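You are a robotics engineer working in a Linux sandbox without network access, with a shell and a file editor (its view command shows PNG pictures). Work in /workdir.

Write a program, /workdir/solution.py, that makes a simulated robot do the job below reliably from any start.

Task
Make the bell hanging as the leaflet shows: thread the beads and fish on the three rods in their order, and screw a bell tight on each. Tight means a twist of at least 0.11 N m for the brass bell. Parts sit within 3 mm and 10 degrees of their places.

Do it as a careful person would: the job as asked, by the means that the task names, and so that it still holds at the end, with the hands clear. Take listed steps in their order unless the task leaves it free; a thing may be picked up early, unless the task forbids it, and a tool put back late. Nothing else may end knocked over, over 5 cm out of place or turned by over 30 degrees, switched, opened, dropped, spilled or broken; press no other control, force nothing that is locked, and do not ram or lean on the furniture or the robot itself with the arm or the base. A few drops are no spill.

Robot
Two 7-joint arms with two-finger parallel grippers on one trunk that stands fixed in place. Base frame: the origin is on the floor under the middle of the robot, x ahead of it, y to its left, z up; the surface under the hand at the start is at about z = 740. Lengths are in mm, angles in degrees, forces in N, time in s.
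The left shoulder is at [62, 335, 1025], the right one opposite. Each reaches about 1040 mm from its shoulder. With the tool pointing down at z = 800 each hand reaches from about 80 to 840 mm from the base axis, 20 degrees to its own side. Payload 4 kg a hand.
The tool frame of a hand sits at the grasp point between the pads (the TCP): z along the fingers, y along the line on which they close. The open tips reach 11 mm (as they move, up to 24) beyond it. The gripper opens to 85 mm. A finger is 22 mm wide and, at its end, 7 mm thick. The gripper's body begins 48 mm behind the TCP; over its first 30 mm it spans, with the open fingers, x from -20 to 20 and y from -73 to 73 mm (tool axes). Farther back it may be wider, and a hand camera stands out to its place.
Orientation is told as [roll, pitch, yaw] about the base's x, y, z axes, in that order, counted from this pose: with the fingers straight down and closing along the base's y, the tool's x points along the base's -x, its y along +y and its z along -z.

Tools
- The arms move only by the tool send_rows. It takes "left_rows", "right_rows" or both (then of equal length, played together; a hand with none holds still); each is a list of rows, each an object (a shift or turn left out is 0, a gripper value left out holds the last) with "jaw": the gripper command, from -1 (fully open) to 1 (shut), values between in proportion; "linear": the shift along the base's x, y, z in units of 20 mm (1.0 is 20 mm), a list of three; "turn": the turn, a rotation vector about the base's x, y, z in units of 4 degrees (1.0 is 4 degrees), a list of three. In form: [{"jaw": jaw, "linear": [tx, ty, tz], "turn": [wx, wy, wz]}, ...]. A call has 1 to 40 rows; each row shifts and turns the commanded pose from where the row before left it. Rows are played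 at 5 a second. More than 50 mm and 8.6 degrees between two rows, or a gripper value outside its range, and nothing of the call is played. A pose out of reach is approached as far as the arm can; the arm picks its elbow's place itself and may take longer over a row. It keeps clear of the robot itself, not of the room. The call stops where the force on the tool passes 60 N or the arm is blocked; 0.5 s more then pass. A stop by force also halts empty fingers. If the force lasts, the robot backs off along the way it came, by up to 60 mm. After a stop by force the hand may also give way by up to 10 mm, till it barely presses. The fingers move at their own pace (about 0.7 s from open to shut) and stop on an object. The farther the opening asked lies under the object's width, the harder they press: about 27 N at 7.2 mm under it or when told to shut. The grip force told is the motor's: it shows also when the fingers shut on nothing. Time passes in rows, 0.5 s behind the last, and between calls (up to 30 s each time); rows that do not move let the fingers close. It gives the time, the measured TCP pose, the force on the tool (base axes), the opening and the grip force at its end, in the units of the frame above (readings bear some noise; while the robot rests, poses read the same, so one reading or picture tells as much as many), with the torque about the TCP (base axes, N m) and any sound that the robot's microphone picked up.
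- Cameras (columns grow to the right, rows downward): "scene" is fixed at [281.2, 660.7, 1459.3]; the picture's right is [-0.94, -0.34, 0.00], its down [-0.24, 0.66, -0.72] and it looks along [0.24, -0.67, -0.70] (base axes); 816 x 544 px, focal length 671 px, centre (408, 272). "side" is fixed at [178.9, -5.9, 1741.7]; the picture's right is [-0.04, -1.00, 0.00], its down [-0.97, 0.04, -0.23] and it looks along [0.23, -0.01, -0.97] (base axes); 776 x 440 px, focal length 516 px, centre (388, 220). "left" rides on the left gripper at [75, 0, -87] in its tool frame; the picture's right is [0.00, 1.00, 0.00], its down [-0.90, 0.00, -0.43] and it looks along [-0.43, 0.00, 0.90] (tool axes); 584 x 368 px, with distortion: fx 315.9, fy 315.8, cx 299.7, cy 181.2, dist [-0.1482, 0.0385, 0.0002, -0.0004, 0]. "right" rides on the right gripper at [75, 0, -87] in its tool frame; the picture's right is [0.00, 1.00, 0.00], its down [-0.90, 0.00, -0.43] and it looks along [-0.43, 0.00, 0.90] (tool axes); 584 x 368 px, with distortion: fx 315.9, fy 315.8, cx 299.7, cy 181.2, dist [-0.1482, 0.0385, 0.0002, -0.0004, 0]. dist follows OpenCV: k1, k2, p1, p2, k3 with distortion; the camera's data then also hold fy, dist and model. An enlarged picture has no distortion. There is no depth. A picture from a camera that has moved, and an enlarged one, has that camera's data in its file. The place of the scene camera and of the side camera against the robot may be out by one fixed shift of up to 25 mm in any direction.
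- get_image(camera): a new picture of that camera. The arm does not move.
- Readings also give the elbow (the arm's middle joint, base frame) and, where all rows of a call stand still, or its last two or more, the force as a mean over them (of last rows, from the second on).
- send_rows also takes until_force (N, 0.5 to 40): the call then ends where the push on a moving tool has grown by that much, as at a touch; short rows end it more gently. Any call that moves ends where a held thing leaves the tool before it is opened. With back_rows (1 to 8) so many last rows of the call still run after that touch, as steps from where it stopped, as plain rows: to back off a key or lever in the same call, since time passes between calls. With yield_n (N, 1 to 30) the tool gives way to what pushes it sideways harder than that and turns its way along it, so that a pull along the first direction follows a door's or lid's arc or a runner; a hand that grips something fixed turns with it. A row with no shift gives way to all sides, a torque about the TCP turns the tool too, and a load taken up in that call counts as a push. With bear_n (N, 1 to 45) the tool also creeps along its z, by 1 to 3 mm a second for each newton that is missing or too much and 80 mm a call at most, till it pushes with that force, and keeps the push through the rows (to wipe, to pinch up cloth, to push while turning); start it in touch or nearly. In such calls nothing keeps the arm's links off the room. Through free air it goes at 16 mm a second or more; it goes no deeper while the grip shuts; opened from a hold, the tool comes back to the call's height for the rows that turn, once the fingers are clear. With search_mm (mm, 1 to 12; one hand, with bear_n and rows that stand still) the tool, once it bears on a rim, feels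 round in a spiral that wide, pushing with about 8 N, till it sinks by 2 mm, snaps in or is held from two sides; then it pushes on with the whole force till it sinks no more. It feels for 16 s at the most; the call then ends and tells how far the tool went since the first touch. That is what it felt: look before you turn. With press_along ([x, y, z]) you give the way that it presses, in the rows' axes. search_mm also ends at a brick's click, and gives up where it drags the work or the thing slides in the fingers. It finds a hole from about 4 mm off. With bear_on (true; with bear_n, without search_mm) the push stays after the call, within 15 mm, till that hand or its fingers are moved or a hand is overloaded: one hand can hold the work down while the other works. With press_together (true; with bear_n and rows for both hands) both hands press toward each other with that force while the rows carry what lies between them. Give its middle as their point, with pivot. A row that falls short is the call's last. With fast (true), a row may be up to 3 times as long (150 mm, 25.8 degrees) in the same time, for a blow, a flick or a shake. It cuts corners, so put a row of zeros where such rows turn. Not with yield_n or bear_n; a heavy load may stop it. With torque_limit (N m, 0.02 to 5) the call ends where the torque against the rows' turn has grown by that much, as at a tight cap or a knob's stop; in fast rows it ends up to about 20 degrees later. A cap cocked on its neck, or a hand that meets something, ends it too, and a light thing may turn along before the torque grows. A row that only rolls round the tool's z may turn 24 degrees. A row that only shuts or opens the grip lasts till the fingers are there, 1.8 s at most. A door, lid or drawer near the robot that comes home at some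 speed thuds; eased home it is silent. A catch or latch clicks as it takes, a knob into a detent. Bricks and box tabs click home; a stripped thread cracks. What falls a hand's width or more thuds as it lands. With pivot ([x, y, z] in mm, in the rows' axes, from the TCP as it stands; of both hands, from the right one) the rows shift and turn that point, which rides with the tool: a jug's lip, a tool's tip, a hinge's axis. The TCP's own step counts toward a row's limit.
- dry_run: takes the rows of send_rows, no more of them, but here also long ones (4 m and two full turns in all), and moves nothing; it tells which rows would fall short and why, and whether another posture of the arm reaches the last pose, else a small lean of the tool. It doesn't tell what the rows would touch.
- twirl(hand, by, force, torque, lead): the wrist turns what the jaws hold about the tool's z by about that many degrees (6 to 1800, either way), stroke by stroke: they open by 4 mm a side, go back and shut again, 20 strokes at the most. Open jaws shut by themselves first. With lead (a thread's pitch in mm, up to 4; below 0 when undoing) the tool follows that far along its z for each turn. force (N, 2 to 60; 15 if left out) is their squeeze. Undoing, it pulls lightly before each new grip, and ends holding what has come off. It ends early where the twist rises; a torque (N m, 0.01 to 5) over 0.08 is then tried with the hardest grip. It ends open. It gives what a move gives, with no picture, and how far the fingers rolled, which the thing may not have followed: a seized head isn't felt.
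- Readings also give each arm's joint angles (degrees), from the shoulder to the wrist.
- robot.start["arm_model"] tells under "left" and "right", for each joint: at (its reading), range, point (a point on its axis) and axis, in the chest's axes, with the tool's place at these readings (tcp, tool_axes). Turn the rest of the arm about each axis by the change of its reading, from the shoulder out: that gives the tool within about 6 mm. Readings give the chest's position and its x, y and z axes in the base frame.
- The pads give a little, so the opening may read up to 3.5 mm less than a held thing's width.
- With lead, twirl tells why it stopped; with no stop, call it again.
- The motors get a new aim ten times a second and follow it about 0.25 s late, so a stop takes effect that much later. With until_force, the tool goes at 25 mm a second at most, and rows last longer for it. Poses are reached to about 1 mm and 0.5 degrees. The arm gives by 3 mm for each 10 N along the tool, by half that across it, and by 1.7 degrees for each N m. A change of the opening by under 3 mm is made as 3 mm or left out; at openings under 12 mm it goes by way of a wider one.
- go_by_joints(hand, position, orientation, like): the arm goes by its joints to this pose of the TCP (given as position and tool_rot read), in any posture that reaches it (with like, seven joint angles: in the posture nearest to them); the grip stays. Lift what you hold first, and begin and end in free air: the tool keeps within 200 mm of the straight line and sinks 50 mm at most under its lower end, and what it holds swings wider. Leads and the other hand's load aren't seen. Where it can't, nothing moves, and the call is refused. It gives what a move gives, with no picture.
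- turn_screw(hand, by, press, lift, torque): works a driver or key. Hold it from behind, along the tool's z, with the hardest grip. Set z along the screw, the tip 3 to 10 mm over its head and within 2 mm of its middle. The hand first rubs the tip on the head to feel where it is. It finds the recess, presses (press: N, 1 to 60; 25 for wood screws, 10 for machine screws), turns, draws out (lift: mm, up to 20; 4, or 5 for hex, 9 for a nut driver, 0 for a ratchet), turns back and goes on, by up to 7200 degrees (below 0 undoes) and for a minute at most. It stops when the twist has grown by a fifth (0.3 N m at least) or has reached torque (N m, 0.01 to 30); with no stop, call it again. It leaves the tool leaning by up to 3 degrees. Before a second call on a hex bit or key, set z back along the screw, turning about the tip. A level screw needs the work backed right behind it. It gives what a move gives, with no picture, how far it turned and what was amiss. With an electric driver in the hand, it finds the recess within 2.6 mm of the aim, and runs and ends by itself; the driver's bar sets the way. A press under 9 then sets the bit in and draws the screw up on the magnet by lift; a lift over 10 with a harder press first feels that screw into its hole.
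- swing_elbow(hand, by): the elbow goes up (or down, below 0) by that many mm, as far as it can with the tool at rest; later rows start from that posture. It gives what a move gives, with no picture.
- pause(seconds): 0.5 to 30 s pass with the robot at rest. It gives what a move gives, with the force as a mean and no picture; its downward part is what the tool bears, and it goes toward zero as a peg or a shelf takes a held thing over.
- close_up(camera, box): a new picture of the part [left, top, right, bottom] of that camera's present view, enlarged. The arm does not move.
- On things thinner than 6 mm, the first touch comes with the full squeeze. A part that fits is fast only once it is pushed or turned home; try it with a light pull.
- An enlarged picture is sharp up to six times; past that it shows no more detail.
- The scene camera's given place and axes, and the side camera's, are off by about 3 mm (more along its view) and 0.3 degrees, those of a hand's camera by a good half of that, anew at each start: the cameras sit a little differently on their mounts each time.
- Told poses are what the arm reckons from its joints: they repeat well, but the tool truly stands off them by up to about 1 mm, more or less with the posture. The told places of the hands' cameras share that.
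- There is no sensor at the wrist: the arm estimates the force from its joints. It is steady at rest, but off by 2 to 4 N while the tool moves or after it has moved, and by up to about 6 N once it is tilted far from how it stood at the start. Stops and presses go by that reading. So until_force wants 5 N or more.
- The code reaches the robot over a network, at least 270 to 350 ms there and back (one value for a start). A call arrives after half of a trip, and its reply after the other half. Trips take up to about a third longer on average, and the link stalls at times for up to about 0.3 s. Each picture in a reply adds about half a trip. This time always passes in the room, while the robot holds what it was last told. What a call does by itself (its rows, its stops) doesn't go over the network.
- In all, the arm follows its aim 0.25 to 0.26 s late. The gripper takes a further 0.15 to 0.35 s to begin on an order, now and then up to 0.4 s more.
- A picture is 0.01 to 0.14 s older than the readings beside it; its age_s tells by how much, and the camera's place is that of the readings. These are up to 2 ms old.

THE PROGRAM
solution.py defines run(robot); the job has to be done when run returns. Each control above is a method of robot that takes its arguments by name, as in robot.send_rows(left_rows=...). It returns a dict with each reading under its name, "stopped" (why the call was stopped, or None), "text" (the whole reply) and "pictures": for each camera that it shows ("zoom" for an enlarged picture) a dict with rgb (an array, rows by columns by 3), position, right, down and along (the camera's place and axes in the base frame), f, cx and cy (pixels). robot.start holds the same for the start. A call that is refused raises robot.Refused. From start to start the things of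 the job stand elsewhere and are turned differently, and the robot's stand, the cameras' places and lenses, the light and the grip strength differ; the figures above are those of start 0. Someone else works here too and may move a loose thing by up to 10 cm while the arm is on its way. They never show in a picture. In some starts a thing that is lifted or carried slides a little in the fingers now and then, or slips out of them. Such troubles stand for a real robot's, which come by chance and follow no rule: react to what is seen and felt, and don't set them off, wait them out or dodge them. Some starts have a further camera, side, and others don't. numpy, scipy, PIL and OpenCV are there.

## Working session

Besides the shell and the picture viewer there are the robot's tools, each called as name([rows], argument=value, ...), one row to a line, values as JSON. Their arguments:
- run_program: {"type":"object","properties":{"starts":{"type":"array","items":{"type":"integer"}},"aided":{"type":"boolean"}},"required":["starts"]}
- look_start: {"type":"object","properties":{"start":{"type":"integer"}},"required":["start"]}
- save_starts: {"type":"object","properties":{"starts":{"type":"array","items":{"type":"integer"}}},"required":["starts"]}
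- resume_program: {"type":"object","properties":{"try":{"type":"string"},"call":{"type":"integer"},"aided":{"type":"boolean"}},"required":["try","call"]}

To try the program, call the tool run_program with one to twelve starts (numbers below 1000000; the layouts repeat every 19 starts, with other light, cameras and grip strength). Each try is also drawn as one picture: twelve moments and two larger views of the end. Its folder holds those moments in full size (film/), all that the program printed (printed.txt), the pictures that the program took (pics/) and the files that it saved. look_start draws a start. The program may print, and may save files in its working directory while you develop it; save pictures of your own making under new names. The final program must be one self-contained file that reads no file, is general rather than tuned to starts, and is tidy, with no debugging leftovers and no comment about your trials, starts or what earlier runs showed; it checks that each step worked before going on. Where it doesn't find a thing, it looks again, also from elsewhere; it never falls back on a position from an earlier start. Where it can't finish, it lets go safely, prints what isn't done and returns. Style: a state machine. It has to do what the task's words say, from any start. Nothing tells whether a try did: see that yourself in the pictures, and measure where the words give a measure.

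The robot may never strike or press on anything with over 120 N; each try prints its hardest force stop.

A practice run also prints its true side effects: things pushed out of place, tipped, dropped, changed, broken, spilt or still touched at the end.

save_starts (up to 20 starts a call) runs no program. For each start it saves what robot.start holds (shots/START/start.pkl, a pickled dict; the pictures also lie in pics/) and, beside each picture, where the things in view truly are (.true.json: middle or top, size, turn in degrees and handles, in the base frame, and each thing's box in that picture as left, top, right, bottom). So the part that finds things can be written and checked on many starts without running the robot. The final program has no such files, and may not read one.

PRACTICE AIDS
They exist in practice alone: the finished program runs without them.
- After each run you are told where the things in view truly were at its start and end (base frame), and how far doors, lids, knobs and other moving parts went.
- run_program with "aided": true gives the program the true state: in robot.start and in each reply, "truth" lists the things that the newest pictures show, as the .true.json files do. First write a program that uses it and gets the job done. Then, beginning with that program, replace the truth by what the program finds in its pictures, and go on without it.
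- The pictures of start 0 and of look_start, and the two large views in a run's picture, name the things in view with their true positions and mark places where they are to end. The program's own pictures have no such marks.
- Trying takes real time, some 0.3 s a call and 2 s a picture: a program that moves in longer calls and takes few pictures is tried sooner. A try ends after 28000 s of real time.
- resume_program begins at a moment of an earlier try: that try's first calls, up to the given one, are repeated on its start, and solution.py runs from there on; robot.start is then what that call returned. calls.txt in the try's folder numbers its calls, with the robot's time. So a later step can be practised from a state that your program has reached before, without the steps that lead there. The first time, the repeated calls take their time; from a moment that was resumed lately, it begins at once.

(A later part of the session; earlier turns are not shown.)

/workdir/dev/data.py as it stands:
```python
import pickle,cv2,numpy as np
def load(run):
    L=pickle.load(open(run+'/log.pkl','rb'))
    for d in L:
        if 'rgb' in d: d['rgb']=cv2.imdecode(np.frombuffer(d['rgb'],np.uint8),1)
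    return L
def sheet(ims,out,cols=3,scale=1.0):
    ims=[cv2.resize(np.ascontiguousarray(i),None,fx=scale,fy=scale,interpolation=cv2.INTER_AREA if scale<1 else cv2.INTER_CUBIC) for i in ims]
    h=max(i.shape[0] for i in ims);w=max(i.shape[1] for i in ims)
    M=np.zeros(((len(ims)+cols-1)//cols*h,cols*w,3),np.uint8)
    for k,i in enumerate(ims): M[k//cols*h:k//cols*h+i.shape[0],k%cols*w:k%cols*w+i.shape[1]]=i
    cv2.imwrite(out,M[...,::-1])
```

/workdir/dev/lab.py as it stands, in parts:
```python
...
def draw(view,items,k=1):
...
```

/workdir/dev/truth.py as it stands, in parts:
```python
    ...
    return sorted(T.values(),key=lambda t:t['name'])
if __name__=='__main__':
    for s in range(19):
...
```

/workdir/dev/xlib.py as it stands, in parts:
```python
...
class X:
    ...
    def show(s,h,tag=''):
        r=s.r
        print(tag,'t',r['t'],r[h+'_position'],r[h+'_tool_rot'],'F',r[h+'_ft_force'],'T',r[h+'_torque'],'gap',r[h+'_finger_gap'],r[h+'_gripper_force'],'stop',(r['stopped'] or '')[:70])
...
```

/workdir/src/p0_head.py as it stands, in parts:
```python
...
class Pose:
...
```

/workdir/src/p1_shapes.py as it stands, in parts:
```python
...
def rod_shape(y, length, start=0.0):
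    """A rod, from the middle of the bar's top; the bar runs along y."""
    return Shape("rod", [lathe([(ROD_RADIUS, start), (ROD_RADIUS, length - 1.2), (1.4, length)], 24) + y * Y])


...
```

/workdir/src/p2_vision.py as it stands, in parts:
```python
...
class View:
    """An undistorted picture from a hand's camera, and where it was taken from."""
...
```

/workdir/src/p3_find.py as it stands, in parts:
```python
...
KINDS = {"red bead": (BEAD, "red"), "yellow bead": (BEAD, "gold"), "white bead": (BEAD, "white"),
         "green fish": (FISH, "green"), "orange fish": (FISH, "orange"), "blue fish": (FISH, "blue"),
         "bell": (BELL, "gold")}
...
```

```bash
cd /workdir; cut -c1-230 runs/012_start0/log.txt | head -150
```

```text
READY #0 t=0 
FIND_BAR #6 t=16 
CALIBRATE #9 t=22 
    cal 5 [499.    9.9 777. ] -0.0 [ 2.  -1.3  2.4] [-0.1 -0.1  0.1] 0.69
    cal 5 [499.6  10.7 777. ] -0.2 [0.5 1.4 0.1] [ 0.  -0.2 -0. ] 0.74
SURVEY #43 t=96 
    loose 14 
CHOOSE #73 t=150 ('red bead', 'left')
    red bead [526.  272.  758.1] tilt 2 yaw 6 sh 0.67  -> left left cost 0.5 lean 2 yaw 36 slant 0 w 21+11 cpu 0.4
LOOK #73 t=150 
    red bead [526.1 271.8 756.5] tilt 0 yaw -1 sh 0.75 | true d=[-0.9 -0.2  0.5] yaw -75.0 tilt 0 -> left left cost 0.2 lean 0 yaw 59 slant 0 w 21+11 cpu 2.8
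GRASP #81 t=171 
    fit v23 red bead [526.2 271.2 756.6] tilt 0 yaw -1 sh 0.79 moved [ 0.1 -0.6  0.1] | true d=[-0.8 -0.8  0.6] yaw -75.0 tilt 0
AIM #89 t=186 
    hold v24 gap 21.1 held [ 0.9  0.4 20.3] d [0.9 0.4 0.7] dturn [-0.1  1.6 -0. ] slant 2 sh 0.82 | true d=[-0.7 -0.4 -0.3] yaw -74.0 tilt 0
    rod left [498.9  99.5 848.1] d [-1.  -1.2  0.1]
THREAD #92 t=190 
CHECK #100 t=205 
    fit v25 red bead [499.7  99.3 786.1] tilt 0 yaw -91 sh 0.58 moved [ 0.9 -0.3  0.6] | true d=[-1.3 -0.7  1.1] yaw -62.0 tilt 0
NEXT #104 t=209 
CHOOSE #104 t=209 ('yellow bead', 'middle')
    yellow bead [553.3 111.6 756.4] tilt 1 yaw -1 sh 0.72  -> left middle cost 1.6 lean 1 yaw 44 slant 0 w 21+11 cpu 4.0
LOOK #104 t=209 
    yellow bead [552.8 111.7 756.6] tilt 1 yaw 1 sh 0.83 | true d=[-1.2 -0.3  0.6] yaw 0.0 tilt 0 -> left middle cost 1.6 lean 1 yaw 46 slant 0 w 21+11 cpu 6.0
GRASP #112 t=224 
    fit v29 yellow bead [552.8 111.5 756.7] tilt 0 yaw 1 sh 0.84 moved [-0.  -0.1  0.1] | true d=[-1.2 -0.5  0.7] yaw 0.0 tilt 0
AIM #120 t=242 
    hold v30 gap 21.6 held [ 1.3  0.3 20.3] d [1.3 0.3 0.8] dturn [-0.1  1.6  0. ] slant 2 sh 0.80 | true d=[-1.5 -1.2  0.6] yaw 9.0 tilt 1
    rod middle [499.    8.9 894.7] d [ 0.5 -0.6  0.7]
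THREAD #123 t=247 
CHECK #129 t=260 
    fit v31 yellow bead [499.5   9.7 786.8] tilt 0 yaw -93 sh 0.73 moved [0.8 0.7 1.3] | true d=[-1.5 -1.3  1.8] yaw 7.0 tilt 0
NEXT #133 t=265 
CHOOSE #133 t=265 ('red bead', 'right')
    red bead [ 353.3 -146.9  758. ] tilt 4 yaw 4 sh 0.59  -> left right cost 1.1 lean 4 yaw 34 slant 0 w 21+11 cpu 0.5
LOOK #133 t=265 
    red bead [ 351.4 -147.1  757.3] tilt 1 yaw 1 sh 0.71 | true d=[-1.6 -0.1  1.3] yaw -17.0 tilt 0 -> left right cost 0.9 lean 1 yaw 31 slant 0 w 21+11 cpu 3.5
GRASP #141 t=276 
    fit v35 red bead [ 351.2 -147.5  757.2] tilt 0 yaw 1 sh 0.83 moved [-0.2 -0.3 -0. ] | true d=[-1.8 -0.5  1.2] yaw -17.0 tilt 0
AIM #149 t=292 
    hold v36 gap 21.6 held [ 1.1  0.4 21.2] d [1.1 0.4 1.6] dturn [ 0.2  0.9 -0. ] slant 1 sh 0.78 | true d=[-1.1 -0.3  0.3] yaw -9.0 tilt 1
    rod right [498.9 -79.9 848. ] d [ 0.6  1.1 -0. ]
THREAD #152 t=296 
CHECK #158 t=309 
    fit v37 red bead [499.4 -79.4 786.2] tilt 0 yaw -92 sh 0.65 moved [0.7 0.3 0.7] | true d=[-1.6 -0.4  1.2] yaw -11.0 tilt 0
NEXT #162 t=314 
CHOOSE #162 t=314 ('green fish', 'left')
    green fish [357.5  12.6 762.5] tilt 1 yaw -27 sh 0.82  -> left left cost 0.9 lean 1 yaw 153 slant 0 w 14+11 cpu 0.2
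LOOK #162 t=314 
    green fish [359.2  11.5 763.5] tilt 1 yaw -27 sh 0.81 | true d=[ 0.2 -0.5  1.5] yaw -27.0 tilt 0 -> left left cost 0.3 lean 1 yaw 153 slant 0 w 14+11 cpu 2.6
GRASP #170 t=327 
    fit v41 green fish [359.7  11.1 763.3] tilt 1 yaw -27 sh 0.93 moved [ 0.5 -0.3 -0.2] | true d=[ 0.7 -0.9  1.3] yaw -27.0 tilt 0
AIM #178 t=342 
    hold v42 gap 14.1 held [-2.2  0.4 25. ] d [-0.2  0.4  2.2] dturn [-0.2  0.3  0.1] slant 0 sh 0.85 | true d=[-0.2 -1.4  0.2] yaw -90.0 tilt 1
    rod left [500.  100.  848.2] d [ 0.8 -0.3  0.2]
THREAD #182 t=348 
CHECK #188 t=360 
    fit v43 green fish [499.6  95.2 808.7] tilt 0 yaw -90 sh 0.83 moved [-0.3  0.9  0.2] | true d=[-0.4 -0.8  0.7] yaw -90.0 tilt 0
NEXT #192 t=364 
CHOOSE #192 t=364 ('orange fish', 'middle')
    orange fish [529.9 350.5 755.6] tilt 4 yaw -51 sh 0.75  -> left middle cost 1.0 lean 4 yaw 129 slant 0 w 14+11 cpu 0.3
LOOK #192 t=364 
    orange fish [532.4 340.9 762.3] tilt 0 yaw -52 sh 0.84 | true d=[ 0.4 -1.1  0.3] yaw -52.0 tilt 0 -> left middle cost 0.8 lean 0 yaw 128 slant 0 w 14+11 cpu 2.6
GRASP #200 t=376 
    fit v47 orange fish [532.6 340.8 762.5] tilt 0 yaw -52 sh 0.92 moved [ 0.2 -0.   0.2] | true d=[ 0.6 -1.2  0.5] yaw -52.0 tilt 0
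AIM #208 t=391 
    stop send_rows #210 stopped in row 7 (left hand): the held thing left the tool; the commanded pose is now the measured one [517.2 227.6 856.4] [-2.7 -0.7 -0.5] {} 
    EXC Dropped 
SEARCH #210 t=394 ('orange fish', 'middle')
    loose 10 
    !! search -> CHOOSE
CHOOSE #214 t=402 ('orange fish', 'middle')
    orange fish [544.3 288.2 756.6] tilt 105 yaw -35 sh 0.85  -> left middle cost 16.1 lean 25 yaw -126 slant 50 w 56+11 cpu 0.6
LOOK #214 t=402 
    orange fish [544.6 287.6 755.2] tilt 89 yaw -36 sh 0.76 | true d=[-0.4  0.6  0.2] yaw -36.0 tilt 90 -> left middle cost 17.8 lean 41 yaw -126 slant 50 w 56+11 cpu 3.7
GRASP #222 t=420 
    fit v52 orange fish [544.6 287.7 755.3] tilt 90 yaw -36 sh 0.84 moved [0.  0.1 0.1] | true d=[-0.4  0.7  0.3] yaw -36.0 tilt 90
AIM #230 t=436 
    !! aim -> SET_DOWN
SET_DOWN #230 t=436 
    hold v53 gap 56.1 held [ 9.1 -4.8 19.9] d [3.1 0.2 0.9] dturn [-0.2 -0.1 -1.4] slant 50 sh 0.74 | true d=[-0.2  0.1 -0.5] yaw -34.0 tilt 90
CHOOSE #236 t=452 ('orange fish', 'middle')
    orange fish [386.2  -0.  755.5] tilt 90 yaw 0 sh 0.00  -> left middle cost 18.0 lean 40 yaw -90 slant 50 w 56+11 cpu 2.0
LOOK #236 t=452 
    orange fish [386.1  -2.3 755.3] tilt 90 yaw 2 sh 0.77 | true d=[0.1 0.7 0.3] yaw 2.0 tilt 90 -> left middle cost 18.2 lean 40 yaw -88 slant 50 w 56+11 cpu 3.9
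GRASP #244 t=466 
    fit v57 orange fish [386.2  -2.6 754.8] tilt 90 yaw 2 sh 0.83 moved [ 0.1 -0.2 -0.5] | true d=[ 0.2  0.4 -0.2] yaw 2.0 tilt 90
AIM #252 t=482 
    !! aim -> SET_DOWN
SET_DOWN #252 t=482 
    hold v58 gap 56.3 held [ 9.1 -5.  19.3] d [3.1 0.  0.3] dturn [-0.2 -0.9 -0.3] slant 51 sh 0.81 | true d=[-0.1 -1.1 -0.3] yaw 3.0 tilt 90
CHOOSE #258 t=493 ('orange fish', 'middle')
    orange fish [386.2  -0.  755.5] tilt 90 yaw 0 sh 0.00  -> left middle cost 18.0 lean 40 yaw -90 slant 50 w 56+11 cpu 1.9
LOOK #258 t=493 
    orange fish [386.1  -1.1 755.5] tilt 90 yaw 1 sh 0.78 | true d=[-0.9  0.9  0.5] yaw 1.0 tilt 90 -> left middle cost 18.1 lean 40 yaw -89 slant 50 w 56+11 cpu 4.6
GRASP #266 t=506 
    fit v62 orange fish [386.3  -1.3 755.1] tilt 90 yaw 1 sh 0.83 moved [ 0.2 -0.2 -0.4] | true d=[-0.7  0.7  0.1] yaw 1.0 tilt 90
AIM #274 t=524 
    !! aim -> SET_DOWN
SET_DOWN #274 t=524 
    hold v63 gap 56.8 held [ 7.6 -5.1 18.6] d [ 1.6 -0.1 -0.4] dturn [-0.3 -1.4 -0.8] slant 51 sh 0.81 | true d=[-0.7 -0.7 -0.1] yaw 3.0 tilt 91
CHOOSE #280 t=535 ('orange fish', 'middle')
    orange fish [386.2  -0.  755.5] tilt 90 yaw 0 sh 0.00  -> left middle cost 18.0 lean 40 yaw -90 slant 50 w 56+11 cpu 2.0
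LOOK #280 t=535 
    orange fish [385.9  -0.9 755.5] tilt 90 yaw 1 sh 0.78 | true d=[-0.1  1.1  0.5] yaw 1.0 tilt 90 -> left middle cost 18.2 lean 40 yaw -89 slant 50 w 56+11 cpu 4.6
GRASP #288 t=548 
    fit v67 orange fish [386.   -1.4 755.3] tilt 90 yaw 1 sh 0.84 moved [ 0.1 -0.5 -0.1] | true d=[0.  0.6 0.3] yaw 1.0 tilt 90
AIM #296 t=565 
    !! aim -> SET_DOWN
SET_DOWN #296 t=565 
    hold v68 gap 57.2 held [ 6.7 -5.1 18.2] d [ 0.7 -0.1 -0.8] dturn [-0.1 -0.6 -0.4] slant 51 sh 0.81 | true d=[-0.2 -0.4 -0.2] yaw 2.0 tilt 90
CHOOSE #302 t=577 ('orange fish', 'middle')
    orange fish [386.2  -0.  755.5] tilt 90 yaw 0 sh 0.00  -> left middle cost 18.0 lean 40 yaw -90 slant 50 w 56+11 cpu 1.9
LOOK #302 t=577 
    orange fish [386.2  -1.2 755.3] tilt 90 yaw 0 sh 0.76 | true d=[-0.8  0.8  0.3] yaw 1.0 tilt 90 -> left middle cost 18.0 lean 40 yaw -89 slant 50 w 56+11 cpu 4.6
GRASP #310 t=590 
    fit v72 orange fish [386.3  -1.1 754.8] tilt 90 yaw 0 sh 0.83 moved [ 0.1  0.1 -0.4] | true d=[-0.7  0.9 -0.2] yaw 1.0 tilt 90
AIM #318 t=607 
    !! aim -> SET_DOWN
SET_DOWN #318 t=607 
    hold v73 gap 56.8 held [ 6.  -5.1 18.5] d [ 0.  -0.1 -0.5] dturn [-0.1 -0.6 -0.6] slant 51 sh 0.81 | true d=[ 0.1  0.  -0.5] yaw 1.0 tilt 90
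CHOOSE #324 t=619 ('orange fish', 'middle')
    orange fish [386.2  -0.  755.5] tilt 90 yaw 0 sh 0.00  -> left middle cost 18.0 lean 40 yaw -90 slant 50 w 56+11 cpu 2.1
LOOK #324 t=619 
    orange fish [386.3  -0.3 755.3] tilt 90 yaw 1 sh 0.76 | true d=[0.3 0.7 0.3] yaw 1.0 tilt 90 -> left middle cost 18.2 lean 40 yaw -89 slant 50 w 56+11 cpu 4.6
GRASP #333 t=634 
    fit v77 orange fish [386.2  -0.6 754.9] tilt 90 yaw 1 sh 0.83 moved [-0.1 -0.2 -0.3] | true d=[ 0.2  0.4 -0.1] yaw 1.0 tilt 90
AIM #341 t=651 
    !! aim -> SET_DOWN
SET_DOWN #341 t=651 
    hold v78 gap 57.2 held [ 6.5 -5.2 19.7] d [ 0.5 -0.2  0.7] dturn [ 0.2 -0.2 -0.2] slant 50 sh 0.81 | true d=[ 0.   0.1 -0.1] yaw 1.0 tilt 90
    stop send_rows #344 stopped in row 20 (left hand): the held thing left the tool; the commanded pose is now the measured one [385.1  15.1 842.5] [-1.4 -2.6 -0.4] {} 
    EXC Dropped 
SEARCH #344 t=658 ('orange fish', 'middle')
    loose 10 
    !! search -> CHOOSE
CHOOSE #348 t=667 ('orange fish', 'middle')
    orange fish [409.8 -39.5 757.4] tilt 93 yaw -42 sh 0.84  -> left middle cost 18.1 lean 43 yaw 49 slant 50 w 56+11 cpu 1.8
LOOK #348 t=667 
    orange fish [409.7 -39.9 754.9] tilt 90 yaw -43 sh 0.75 | true d=[-1.3 -0.9 -0.1] yaw -42.0 tilt 90 -> left middle cost 17.7 lean 40 yaw 48 slant 50 w 56+11 cpu 3.5
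GRASP #356 t=680 
    fit v83 orange fish [409.9 -39.8 754.7] tilt 90 yaw -42 sh 0.85 moved [ 0.1 -0.  -0.2] | true d=[-1.1 -0.8 -0.3] yaw -42.0 tilt 90
AIM #364 t=696 
    !! aim -> SET_DOWN
SET_DOWN #364 t=696 
    hold v84 gap 57.2 held [ 4.6  6.1 21.7] d [1.6 1.1 0.7] dturn [-0.2 -0.3  0.2] slant 50 sh 0.81 | true d=[-0.9  0.1 -0.5] yaw -42.0 tilt 90
    stop send_rows #368 stopped in row 8 (left hand): the held thing left the tool; the commanded pose is now the measured one [386.4 -20.5 773.4] [-2.6 -4.5 -2.3] {} 
    EXC Dropped 
SEARCH #368 t=706 ('orange fish', 'middle')
    loose 10 
```

View /workdir/runs/012_start0/film.png

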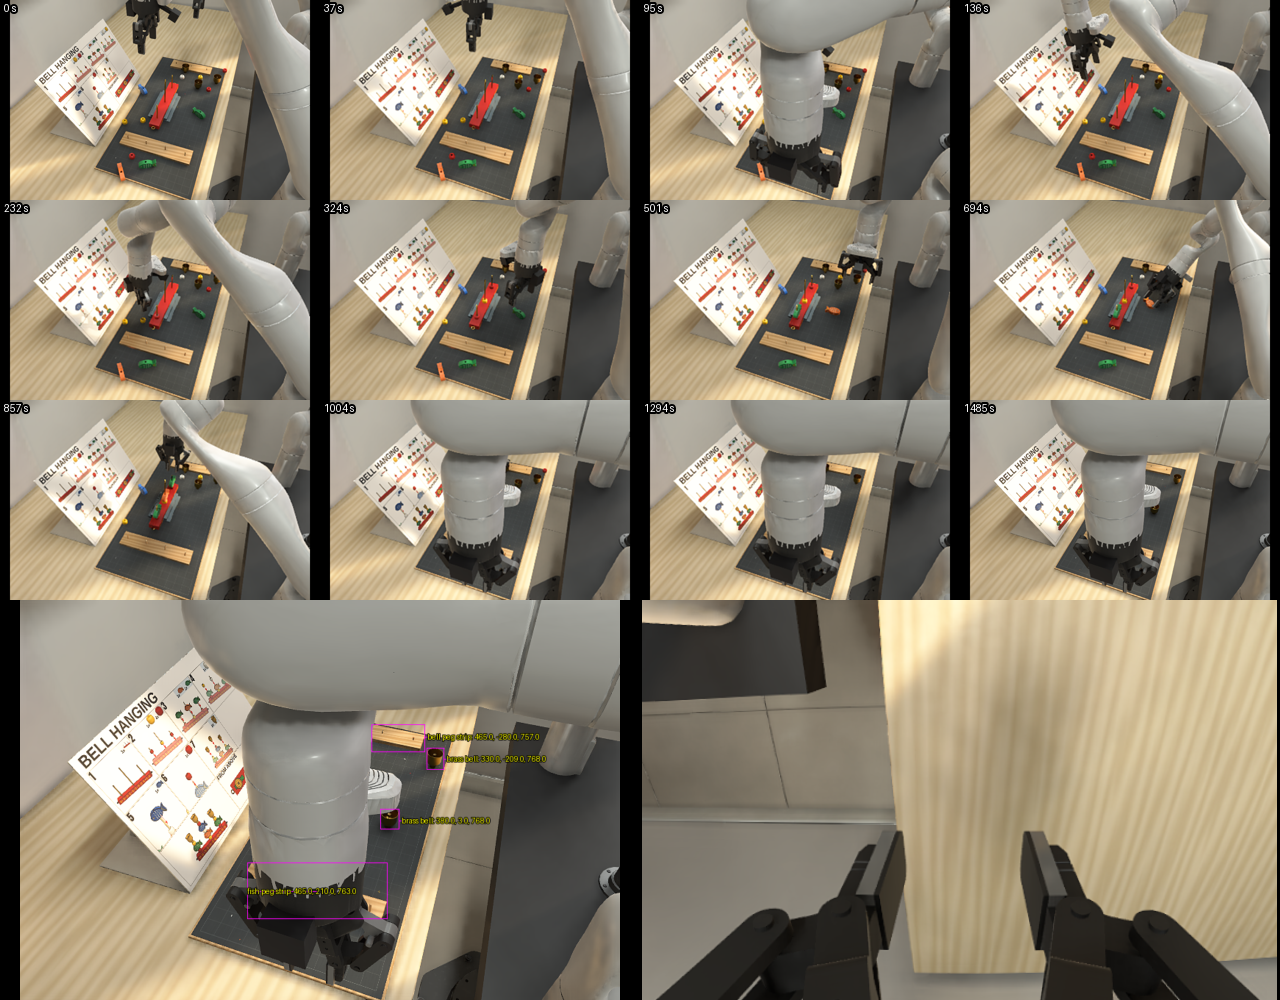

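```bash
cd /workdir && cut -c1-215 runs/012_start0/log.txt | tail -n +150 | grep -v -E "^(LOOK|GRASP|NEXT|CHOOSE|AIM)" | awk 'NR<48 || /bell|stop|!!|rod|TIGHT|END/' | head -135
```

```text
    loose 10 
    !! search -> CHOOSE
    orange fish [ 381.4 -108.8  762.3] tilt 1 yaw -178 sh 0.85  -> left middle cost 6.5 lean 1 yaw 2 slant 0 w 14+11 cpu 0.7
    orange fish [ 381.7 -108.   760.3] tilt 1 yaw -178 sh 0.58 | true d=[-0.3  0.  -1.7] yaw -178.0 tilt 180 -> left middle cost 8.4 lean 20 yaw 2 slant 20 w 14+11 cpu 4.5
    fit v89 orange fish [ 383.4 -108.1  760.5] tilt 2 yaw -178 sh 0.76 moved [ 1.8 -0.1  0.3] | true d=[ 1.4 -0.1 -1.5] yaw -178.0 tilt 180
    hold v90 gap 14.1 held [-10.4   0.4  22.6] d [ 0.5  0.4 -0.9] dturn [ 0.1 -2.4 -0.1] slant 18 sh 0.73 | true d=[-0.8  1.  -2. ] yaw -90.0 tilt 179
    rod middle [499.8  10.6 894.4] d [-0.2  0.5  0.4]
THREAD #391 t=749 
    stop send_rows #396 stopped in row 9 (left hand): the force on the tool changed by as much as was asked; the commanded pose now li [500.5  -6.9 924.3] [-1.9  0.6 -0.1] {} 
    !! thread -> AIM
    hold v91 gap 14.1 held [-9.9  0.4 21.9] d [ 0.5  0.1 -0.7] dturn [0.  0.4 0.3] slant 18 sh 0.79 | true d=[ 0.   0.5 -1. ] yaw -90.0 tilt 178
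    rod middle [499.9  10.4 894.5] d [ 0.3 -0.3  0.5]
THREAD #400 t=763 
    stop send_rows #405 stopped in row 8 (left hand): the force on the tool changed by as much as was asked; the commanded pose now li [500.1  -5.9 927.1] [-3.  -0.8 -1.1] {} 
    !! thread -> AIM
    hold v92 gap 14.1 held [-10.1   0.2  22.6] d [-0.2 -0.2  0.7] dturn [-0.2 -3.5  0.8] slant 14 sh 0.61 | true d=[-0.6  0.9 -0.1] yaw -90.0 tilt 175
    rod middle [500.   10.3 894.5] d [ 0.3 -0.2  0.5]
THREAD #409 t=775 
    stop send_rows #412 stopped in row 8 (left hand): the force on the tool changed by as much as was asked; the commanded pose now li [500.7  -5.1 928. ] [-3.1  0.  -0.6] {} 
    !! thread -> AIM
    hold v93 gap 14.1 held [-8.4  0.3 22.9] d [1.7 0.1 0.3] dturn [ 0.1  7.  -0.5] slant 21 sh 0.84 | true d=[-0.2  0.2 -1. ] yaw -89.0 tilt 173
    rod middle [500.   10.6 894.4] d [0.3 0.2 0.4]
THREAD #416 t=786 
CHECK #422 t=801 
    fit v94 orange fish [499.2   5.4 809. ] tilt 0 yaw -89 sh 0.75 moved [-0.5  0.4  0.5] | true d=[-0.8 -1.6  1. ] yaw -89.0 tilt 180
    green fish [465.4 285.5 762.8] tilt 0 yaw -152 sh 0.78  -> left right cost 0.7 lean 0 yaw 28 slant 0 w 14+11 cpu 0.3
    green fish [464.7 284.8 762.7] tilt 0 yaw -152 sh 0.83 | true d=[-1.3 -0.2  0.7] yaw -152.0 tilt 0 -> left right cost 0.6 lean 0 yaw 28 slant 0 w 14+11 cpu 1.9
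    fit v98 green fish [464.4 284.9 762.8] tilt 0 yaw -152 sh 0.93 moved [-0.2  0.1  0.2] | true d=[-1.6 -0.1  0.8] yaw -152.0 tilt 0
    hold v99 gap 14.1 held [-2.5  0.3 23.2] d [-0.5  0.3  0.3] dturn [ 0.3 -0.3  0. ] slant 0 sh 0.90 | true d=[-0.3 -1.4 -0.1] yaw -90.0 tilt 1
    rod right [499.8 -78.8 847.7] d [ 0.1  0.4 -0.3]
THREAD #445 t=838 
CHECK #453 t=853 
    fit v100 green fish [499.8 -83.9 808.2] tilt 0 yaw -89 sh 0.84 moved [ 0.2  0.6 -0.2] | true d=[-0.2 -0.9  0.2] yaw -89.0 tilt 0
    yellow bead [615.9 140.9 756. ] tilt 2 yaw 1 sh 0.68  -> left left cost 0.1 lean 2 yaw 91 slant 0 w 21+11 cpu 0.4
    yellow bead [615.4 141.5 756.3] tilt 0 yaw 1 sh 0.74 | true d=[-0.6 -0.5  0.3] yaw 62.0 tilt 0 -> left left cost 0.0 lean 0 yaw 91 slant 0 w 21+11 cpu 2.0
    fit v104 yellow bead [615.3 141.  756.4] tilt 0 yaw 1 sh 0.81 moved [-0.1 -0.6  0.1] | true d=[-0.7 -1.   0.4] yaw 62.0 tilt 0
    hold v105 gap 20.0 held [ 0.9  0.3 20.4] d [0.9 0.3 0.8] dturn [-0.1  0.9  0. ] slant 1 sh 0.82 | true d=[-0.2 -1.3 -0.2] yaw 78.0 tilt 1
    rod left [500.  100.9 848.8] d [ 1.1 -0.4  0.8]
THREAD #476 t=887 
CHECK #484 t=900 
    fit v106 yellow bead [499.5 101.7 832.1] tilt 0 yaw -90 sh 0.67 moved [-0.2  0.7  0.6] | true d=[-0.5 -1.3  1.1] yaw 78.0 tilt 0
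    white bead [ 485.1 -191.1  756.8] tilt 0 yaw 1 sh 0.67  -> right middle cost 1.1 lean 0 yaw -89 slant 0 w 21+11 cpu 0.7
    white bead [ 485.1 -188.9  757. ] tilt 0 yaw 1 sh 0.63 | true d=[0.1 1.1 1. ] yaw -90.0 tilt 0 -> right middle cost 0.0 lean 0 yaw -89 slant 0 w 21+11 cpu 3.7
    fit v110 white bead [ 484.7 -188.3  757.2] tilt 0 yaw 1 sh 0.77 moved [-0.4  0.6  0.2] | true d=[-0.3  1.7  1.2] yaw -90.0 tilt 0
    hold v111 gap 21.6 held [-1.2  0.6 19.5] d [-1.2  0.6 -0.1] dturn [-0.1  0.  -0. ] slant 0 sh 0.87 | true d=[0.2 2.3 1. ] yaw -86.0 tilt 0
    rod middle [500.1  14.1 894. ] d [ 0.   3.2 -0. ]
THREAD #510 t=942 
    rod right [500.1 -75.  848.2] d [-0.5  1.   0.2]
    rod middle [499.7  15.9 893.9] d [-0.4  0.9 -0.1]
    rod middle [499.4  17.1 893.9] d [-0.4  1.3 -0.1]
    bell [ 400.8 -146.3  769.1] tilt 1 yaw -3 sh 0.82  -> right left cost 0.1 lean 1 yaw -78 slant 0 w 33+11 cpu 0.3
    bell [ 400.7 -145.4  769.2] tilt 1 yaw -5 sh 0.78 | true d=[-0.3  1.6  1.2] yaw 86.0 tilt 0 -> right left cost 0.1 lean 1 yaw -80 slant 0 w 33+11 cpu 2.7
    fit v134 bell [ 400.7 -144.9  769.2] tilt 0 yaw -5 sh 0.77 moved [0.  0.5 0. ] | true d=[-0.3  2.1  1.2] yaw 86.0 tilt 0
    rod left [499.6 108.2 848.8] d [-0.   1.1  0.8]
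    fit v136 bell [499.3 108.6 864.4] tilt 0 yaw -91 sh 0.93 moved [-0.5  0.4  1.4] | true d=[0.3 1.6 1.4] yaw 80.0 tilt 0
TIGHTEN #644 t=1159 
    stop twirl #652 None [500.2 106.7 883.8] [-2.   1.8 -2.7] {'fingers rolled': 720.0, 'strokes': 5} 
    stop twirl #653 None [499.2 108.3 882.4] [-0.7  1.8 -0.8] {'fingers rolled': 720.0, 'strokes': 5} 
    stop twirl #654 the twist at the wrist rose to the torque asked for [499.6 108.3 882.6] [-1.   2.1 -1.2] {'fingers rolled': 2.0, 'strokes': 2} 
    bell [ 479.6 -235.8  775.1] tilt 2 yaw 8 sh 0.60  -> right right cost 0.3 lean 2 yaw 98 slant 0 w 33+11 cpu 0.3
    bell [ 483.5 -238.4  768.7] tilt 1 yaw -5 sh 0.86 | true d=[0.5 0.6 0.7] yaw 32.0 tilt 0 -> right right cost 0.1 lean 1 yaw 100 slant 0 w 33+11 cpu 3.4
    fit v140 bell [ 483.9 -238.8  769.1] tilt 0 yaw -4 sh 0.92 moved [ 0.3 -0.4  0.3] | true d=[0.9 0.2 1.1] yaw 32.0 tilt 0
    rod right [501.2 -71.6 848.5] d [2.  0.2 0.5]
    stop send_rows #680 stopped in row 7 (right hand): the force on the tool changed by as much as was asked; the commanded pose now l [500.6 -70.5 890.5] [ 0.1  0.4 -0.6] {} 
    !! thread -> AIM
    rod right [501.3 -71.3 848.4] d [0.7 0.3 0.4]
    stop send_rows #689 stopped in row 7 (right hand): the force on the tool changed by as much as was asked; the commanded pose now l [501.3 -71.8 890.6] [-2.1  1.6 -2.6] {} 
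    !! thread -> AIM
    rod right [501.2 -71.4 848.2] d [ 0.5 -0.   0.2]
    stop send_rows #697 stopped in row 7 (right hand): the force on the tool changed by as much as was asked; the commanded pose now l [502.  -70.4 891.7] [-1.6  1.7 -0.7] {} 
    !! thread -> AIM
    rod right [501.1 -71.4 848.2] d [0.6 0.1 0.2]
    stop send_rows #706 stopped in row 7 (right hand): the force on the tool changed by as much as was asked; the commanded pose now l [501.3 -72.  890. ] [ 0.1  0.  -0.9] {} 
    !! thread -> AIM
    rod right [501.1 -71.3 848.3] d [0.6 0.1 0.3]
    stop send_rows #715 stopped in row 7 (right hand): the force on the tool changed by as much as was asked; the commanded pose now l [501.4 -70.5 891.5] [-0.4  0.7 -1.1] {} 
    !! thread -> AIM
    rod right [501.3 -71.3 848.3] d [0.8 0.  0.3]
    stop send_rows #722 stopped in row 7 (right hand): the force on the tool changed by as much as was asked; the commanded pose now l [501.4 -70.4 891.5] [-1.9 -0.5 -1.7] {} 
    !! thread -> AIM
    rod right [501.6 -71.1 848.1] d [0.9 0.2 0.1]
    stop send_rows #731 stopped in row 7 (right hand): the force on the tool changed by as much as was asked; the commanded pose now l [501.4 -71.9 890.3] [-2.  -0.5 -2.8] {} 
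    !! thread -> AIM
    rod right [501.4 -71.  848. ] d [0.4 0.1 0. ]
    stop send_rows #740 stopped in row 7 (right hand): the force on the tool changed by as much as was asked; the commanded pose now l [501.5 -70.2 891.7] [-0.3  0.2 -0.1] {} 
    !! thread -> AIM
    rod right [501.3 -71.1 848. ] d [ 0.6 -0.   0. ]
    stop send_rows #747 stopped in row 7 (right hand): the force on the tool changed by as much as was asked; the commanded pose now l [501.  -71.4 890.2] [-1.9  0.2 -0.7] {} 
    !! thread -> AIM
    rod right [501.3 -70.5 848.1] d [0.6 0.6 0.1]
    stop send_rows #756 stopped in row 7 (right hand): the force on the tool changed by as much as was asked; the commanded pose now l [500.7 -70.8 889.9] [ 1.2  0.9 -2.5] {} 
    !! thread -> AIM
    rod right [501.3 -70.4 848. ] d [0.6 0.1 0. ]
    stop send_rows #765 stopped in row 7 (right hand): the force on the tool changed by as much as was asked; the commanded pose now l [501.2 -69.5 891.2] [-0.2  1.5 -1.6] {} 
    !! thread -> AIM
    rod right [501.4 -70.4 848.3] d [0.7 0.  0.3]
    stop send_rows #772 stopped in row 7 (right hand): the force on the tool changed by as much as was asked; the commanded pose now l [501.5 -70.6 890. ] [-0.2 -0.1 -1.1] {} 
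    !! thread -> AIM
END 1485.3
```

```bash
cd /workdir && cut -c1-200 runs/012_start0/log.txt | grep -E "hold v1[0-9][0-9]|fit v1[1-3].*" | tail -26
cat > dev/show.py <<'E'
# show.py run out idx...   draws recorded views with fits
exec(open('/workdir/dev/lab.py').read())
def mkv(d): return View(d,Pose(d['tool_p'],d['tool_R']),d['gap'],Pose(*d['err']))
if __name__=='__main__':
    L=load(sys.argv[1]); ims=[]
    for i in sys.argv[3:]:
        raw=i.endswith('r'); d=L[int(i.rstrip('r'))]; v=mkv(d)
        items=[] if raw else [(KINDS[k][0],Pose(p,R)) for k,p,R in d['fits']]
        if d.get('tip') is not None and not raw: items.append((rod_shape(0,8),Pose(d['tip']-8*Z)))
        im=draw(v,items); cv2.putText(im,f"{i} {d['tag']} {d['side']}",(5,15),0,.5,(255,255,0),1); ims.append(im)
    sheet(ims,sys.argv[2],cols=min(3,len(ims)) if len(ims)!=4 else 2)
E
python dev/show.py runs/012_start0 view/a.png 135 141 141r 142 111 90
```

```text
    fit v112 white bead [499.7  14.8 832. ] tilt 0 yaw -91 sh 0.69 moved [-0.9  0.8  0.5] | true d=[-0.3  0.8  1. ] yaw -88.0 tilt 0
    fit v116 yellow bead [ 405.9 -215.7  756.6] tilt 0 yaw -0 sh 0.87 moved [-0.2  0.4  0.2] | true d=[-0.1  1.3  0.6] yaw 138.0 tilt 0
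    hold v117 gap 20.5 held [-1.2  0.6 19.7] d [-1.2  0.6  0.1] dturn [-0.3  0.6  0. ] slant 1 sh 0.88 | true d=[-0.1  1.7  1.1] yaw 119.0 tilt 1
    fit v118 yellow bead [500.  -74.2 831.9] tilt 0 yaw -90 sh 0.74 moved [-0.1  0.8  0.4] | true d=[0.  1.8 0.9] yaw 117.0 tilt 0
    fit v122 blue fish [617.9 -41.1 763.2] tilt 1 yaw -36 sh 0.94 moved [-0.4  0.1 -0. ] | true d=[-1.1  0.9  1.2] yaw -36.0 tilt 0
    hold v123 gap 14.1 held [ 1.3  0.7 24.1] d [-0.7  0.7  1.3] dturn [ 0.2 -2.   0.5] slant 2 sh 0.87 | true d=[-0.5  1.9  2.3] yaw -90.0 tilt 0
    fit v124 blue fish [499.5  11.7 854.5] tilt 0 yaw -89 sh 0.84 moved [-0.3  1.7 -0. ] | true d=[-0.5  1.7  0.5] yaw -89.0 tilt 0
    fit v128 red bead [ 308.1 -303.6  756.7] tilt 1 yaw 2 sh 0.90 moved [-0.2  0.3  0.1] | true d=[0.1 1.4 0.7] yaw -56.0 tilt 0
    hold v129 gap 20.5 held [-1.3  0.7 19.6] d [-1.3  0.7  0. ] dturn [ 0.   0.9 -0. ] slant 1 sh 0.88 | true d=[-0.4  1.4  0.7] yaw -56.0 tilt 1
    fit v130 red bead [498.9  17.9 877.2] tilt 0 yaw -89 sh 0.76 moved [-0.5  0.8 -0.3] | true d=[-0.1  0.9  0.2] yaw -57.0 tilt 0
    fit v134 bell [ 400.7 -144.9  769.2] tilt 0 yaw -5 sh 0.77 moved [0.  0.5 0. ] | true d=[-0.3  2.1  1.2] yaw 86.0 tilt 0
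    hold v135 gap 32.3 held [-1.4  0.7 23.4] d [-1.4  0.7 -0.3] dturn [ 0.2 -0.6 -0. ] slant 1 sh 0.74 | true d=[0.3 3.  2. ] yaw 80.0 tilt 1
    fit v136 bell [499.3 108.6 864.4] tilt 0 yaw -91 sh 0.93 moved [-0.5  0.4  1.4] | true d=[0.3 1.6 1.4] yaw 80.0 tilt 0
    hold v141 gap 32.8 held [ 0.6  0.8 23.3] d [ 0.6  0.8 -0.3] dturn [-0.4 -1.2 -0. ] slant 1 sh 0.92 | true d=[ 1.2 -0.3  1.9] yaw 46.0 tilt 1
    hold v142 gap 32.3 held [ 1.3  0.8 22.9] d [ 0.8  0.  -0.4] dturn [-0.1  3.1  0. ] slant 2 sh 0.90 | true d=[0.7 0.3 1.1] yaw 43.0 tilt 3
    hold v143 gap 32.3 held [ 1.5  0.8 22.8] d [ 0.2 -0.  -0.1] dturn [0.  0.2 0. ] slant 2 sh 0.90 | true d=[ 1.1 -0.3  1.6] yaw 43.0 tilt 0
    hold v144 gap 32.3 held [ 1.5  0.9 22.7] d [ 0.  0. -0.] dturn [0. 0. 0.] slant 2 sh 0.90 | true d=[ 0.8 -0.8  1.4] yaw 43.0 tilt 0
    hold v145 gap 32.3 held [ 1.6  0.8 22.7] d [ 0.1 -0.  -0. ] dturn [0.  0.2 0. ] slant 2 sh 0.89 | true d=[ 1.2 -0.4  1.8] yaw 43.0 tilt 0
    hold v146 gap 32.3 held [ 1.6  0.8 22.7] d [-0. -0. -0.] dturn [0. 0. 0.] slant 2 sh 0.90 | true d=[ 1.1 -0.4  1.4] yaw 43.0 tilt 0
    hold v147 gap 32.3 held [ 1.6  0.8 22.7] d [ 0.  -0.1  0. ] dturn [0.  0.1 0. ] slant 2 sh 0.90 | true d=[ 1.9 -0.8  1.5] yaw 43.0 tilt 0
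    hold v148 gap 32.3 held [ 1.7  0.8 22.7] d [ 0.1  0.  -0. ] dturn [0.1 0.1 0. ] slant 2 sh 0.89 | true d=[1.4 0.1 1.3] yaw 43.0 tilt 0
    hold v149 gap 32.3 held [ 1.5  0.8 22.8] d [-0.1 -0.   0.1] dturn [ 0. -0.  0.] slant 2 sh 0.89 | true d=[ 1.4 -0.7  1.6] yaw 43.0 tilt 0
    hold v150 gap 32.3 held [ 1.6  0.8 22.7] d [ 0.1 -0.  -0. ] dturn [0.  0.1 0. ] slant 3 sh 0.90 | true d=[ 0.9 -0.9  1.2] yaw 43.0 tilt 0
    hold v151 gap 32.3 held [ 1.6  0.8 22.7] d [ 0.  0. -0.] dturn [0.  0.1 0. ] slant 3 sh 0.89 | true d=[ 1.  -0.8  1.2] yaw 43.0 tilt 0
    hold v152 gap 32.3 held [ 1.6  0.8 22.7] d [-0.1 -0.   0. ] dturn [-0. -0.  0.] slant 3 sh 0.89 | true d=[1.3 0.1 1.6] yaw 43.0 tilt 1
    hold v153 gap 32.3 held [ 1.6  0.8 22.6] d [ 0.1  0.  -0.1] dturn [ 0.   0.2 -0. ] slant 3 sh 0.89 | true d=[ 1.4 -0.3  1.5] yaw 42.0 tilt 0
```

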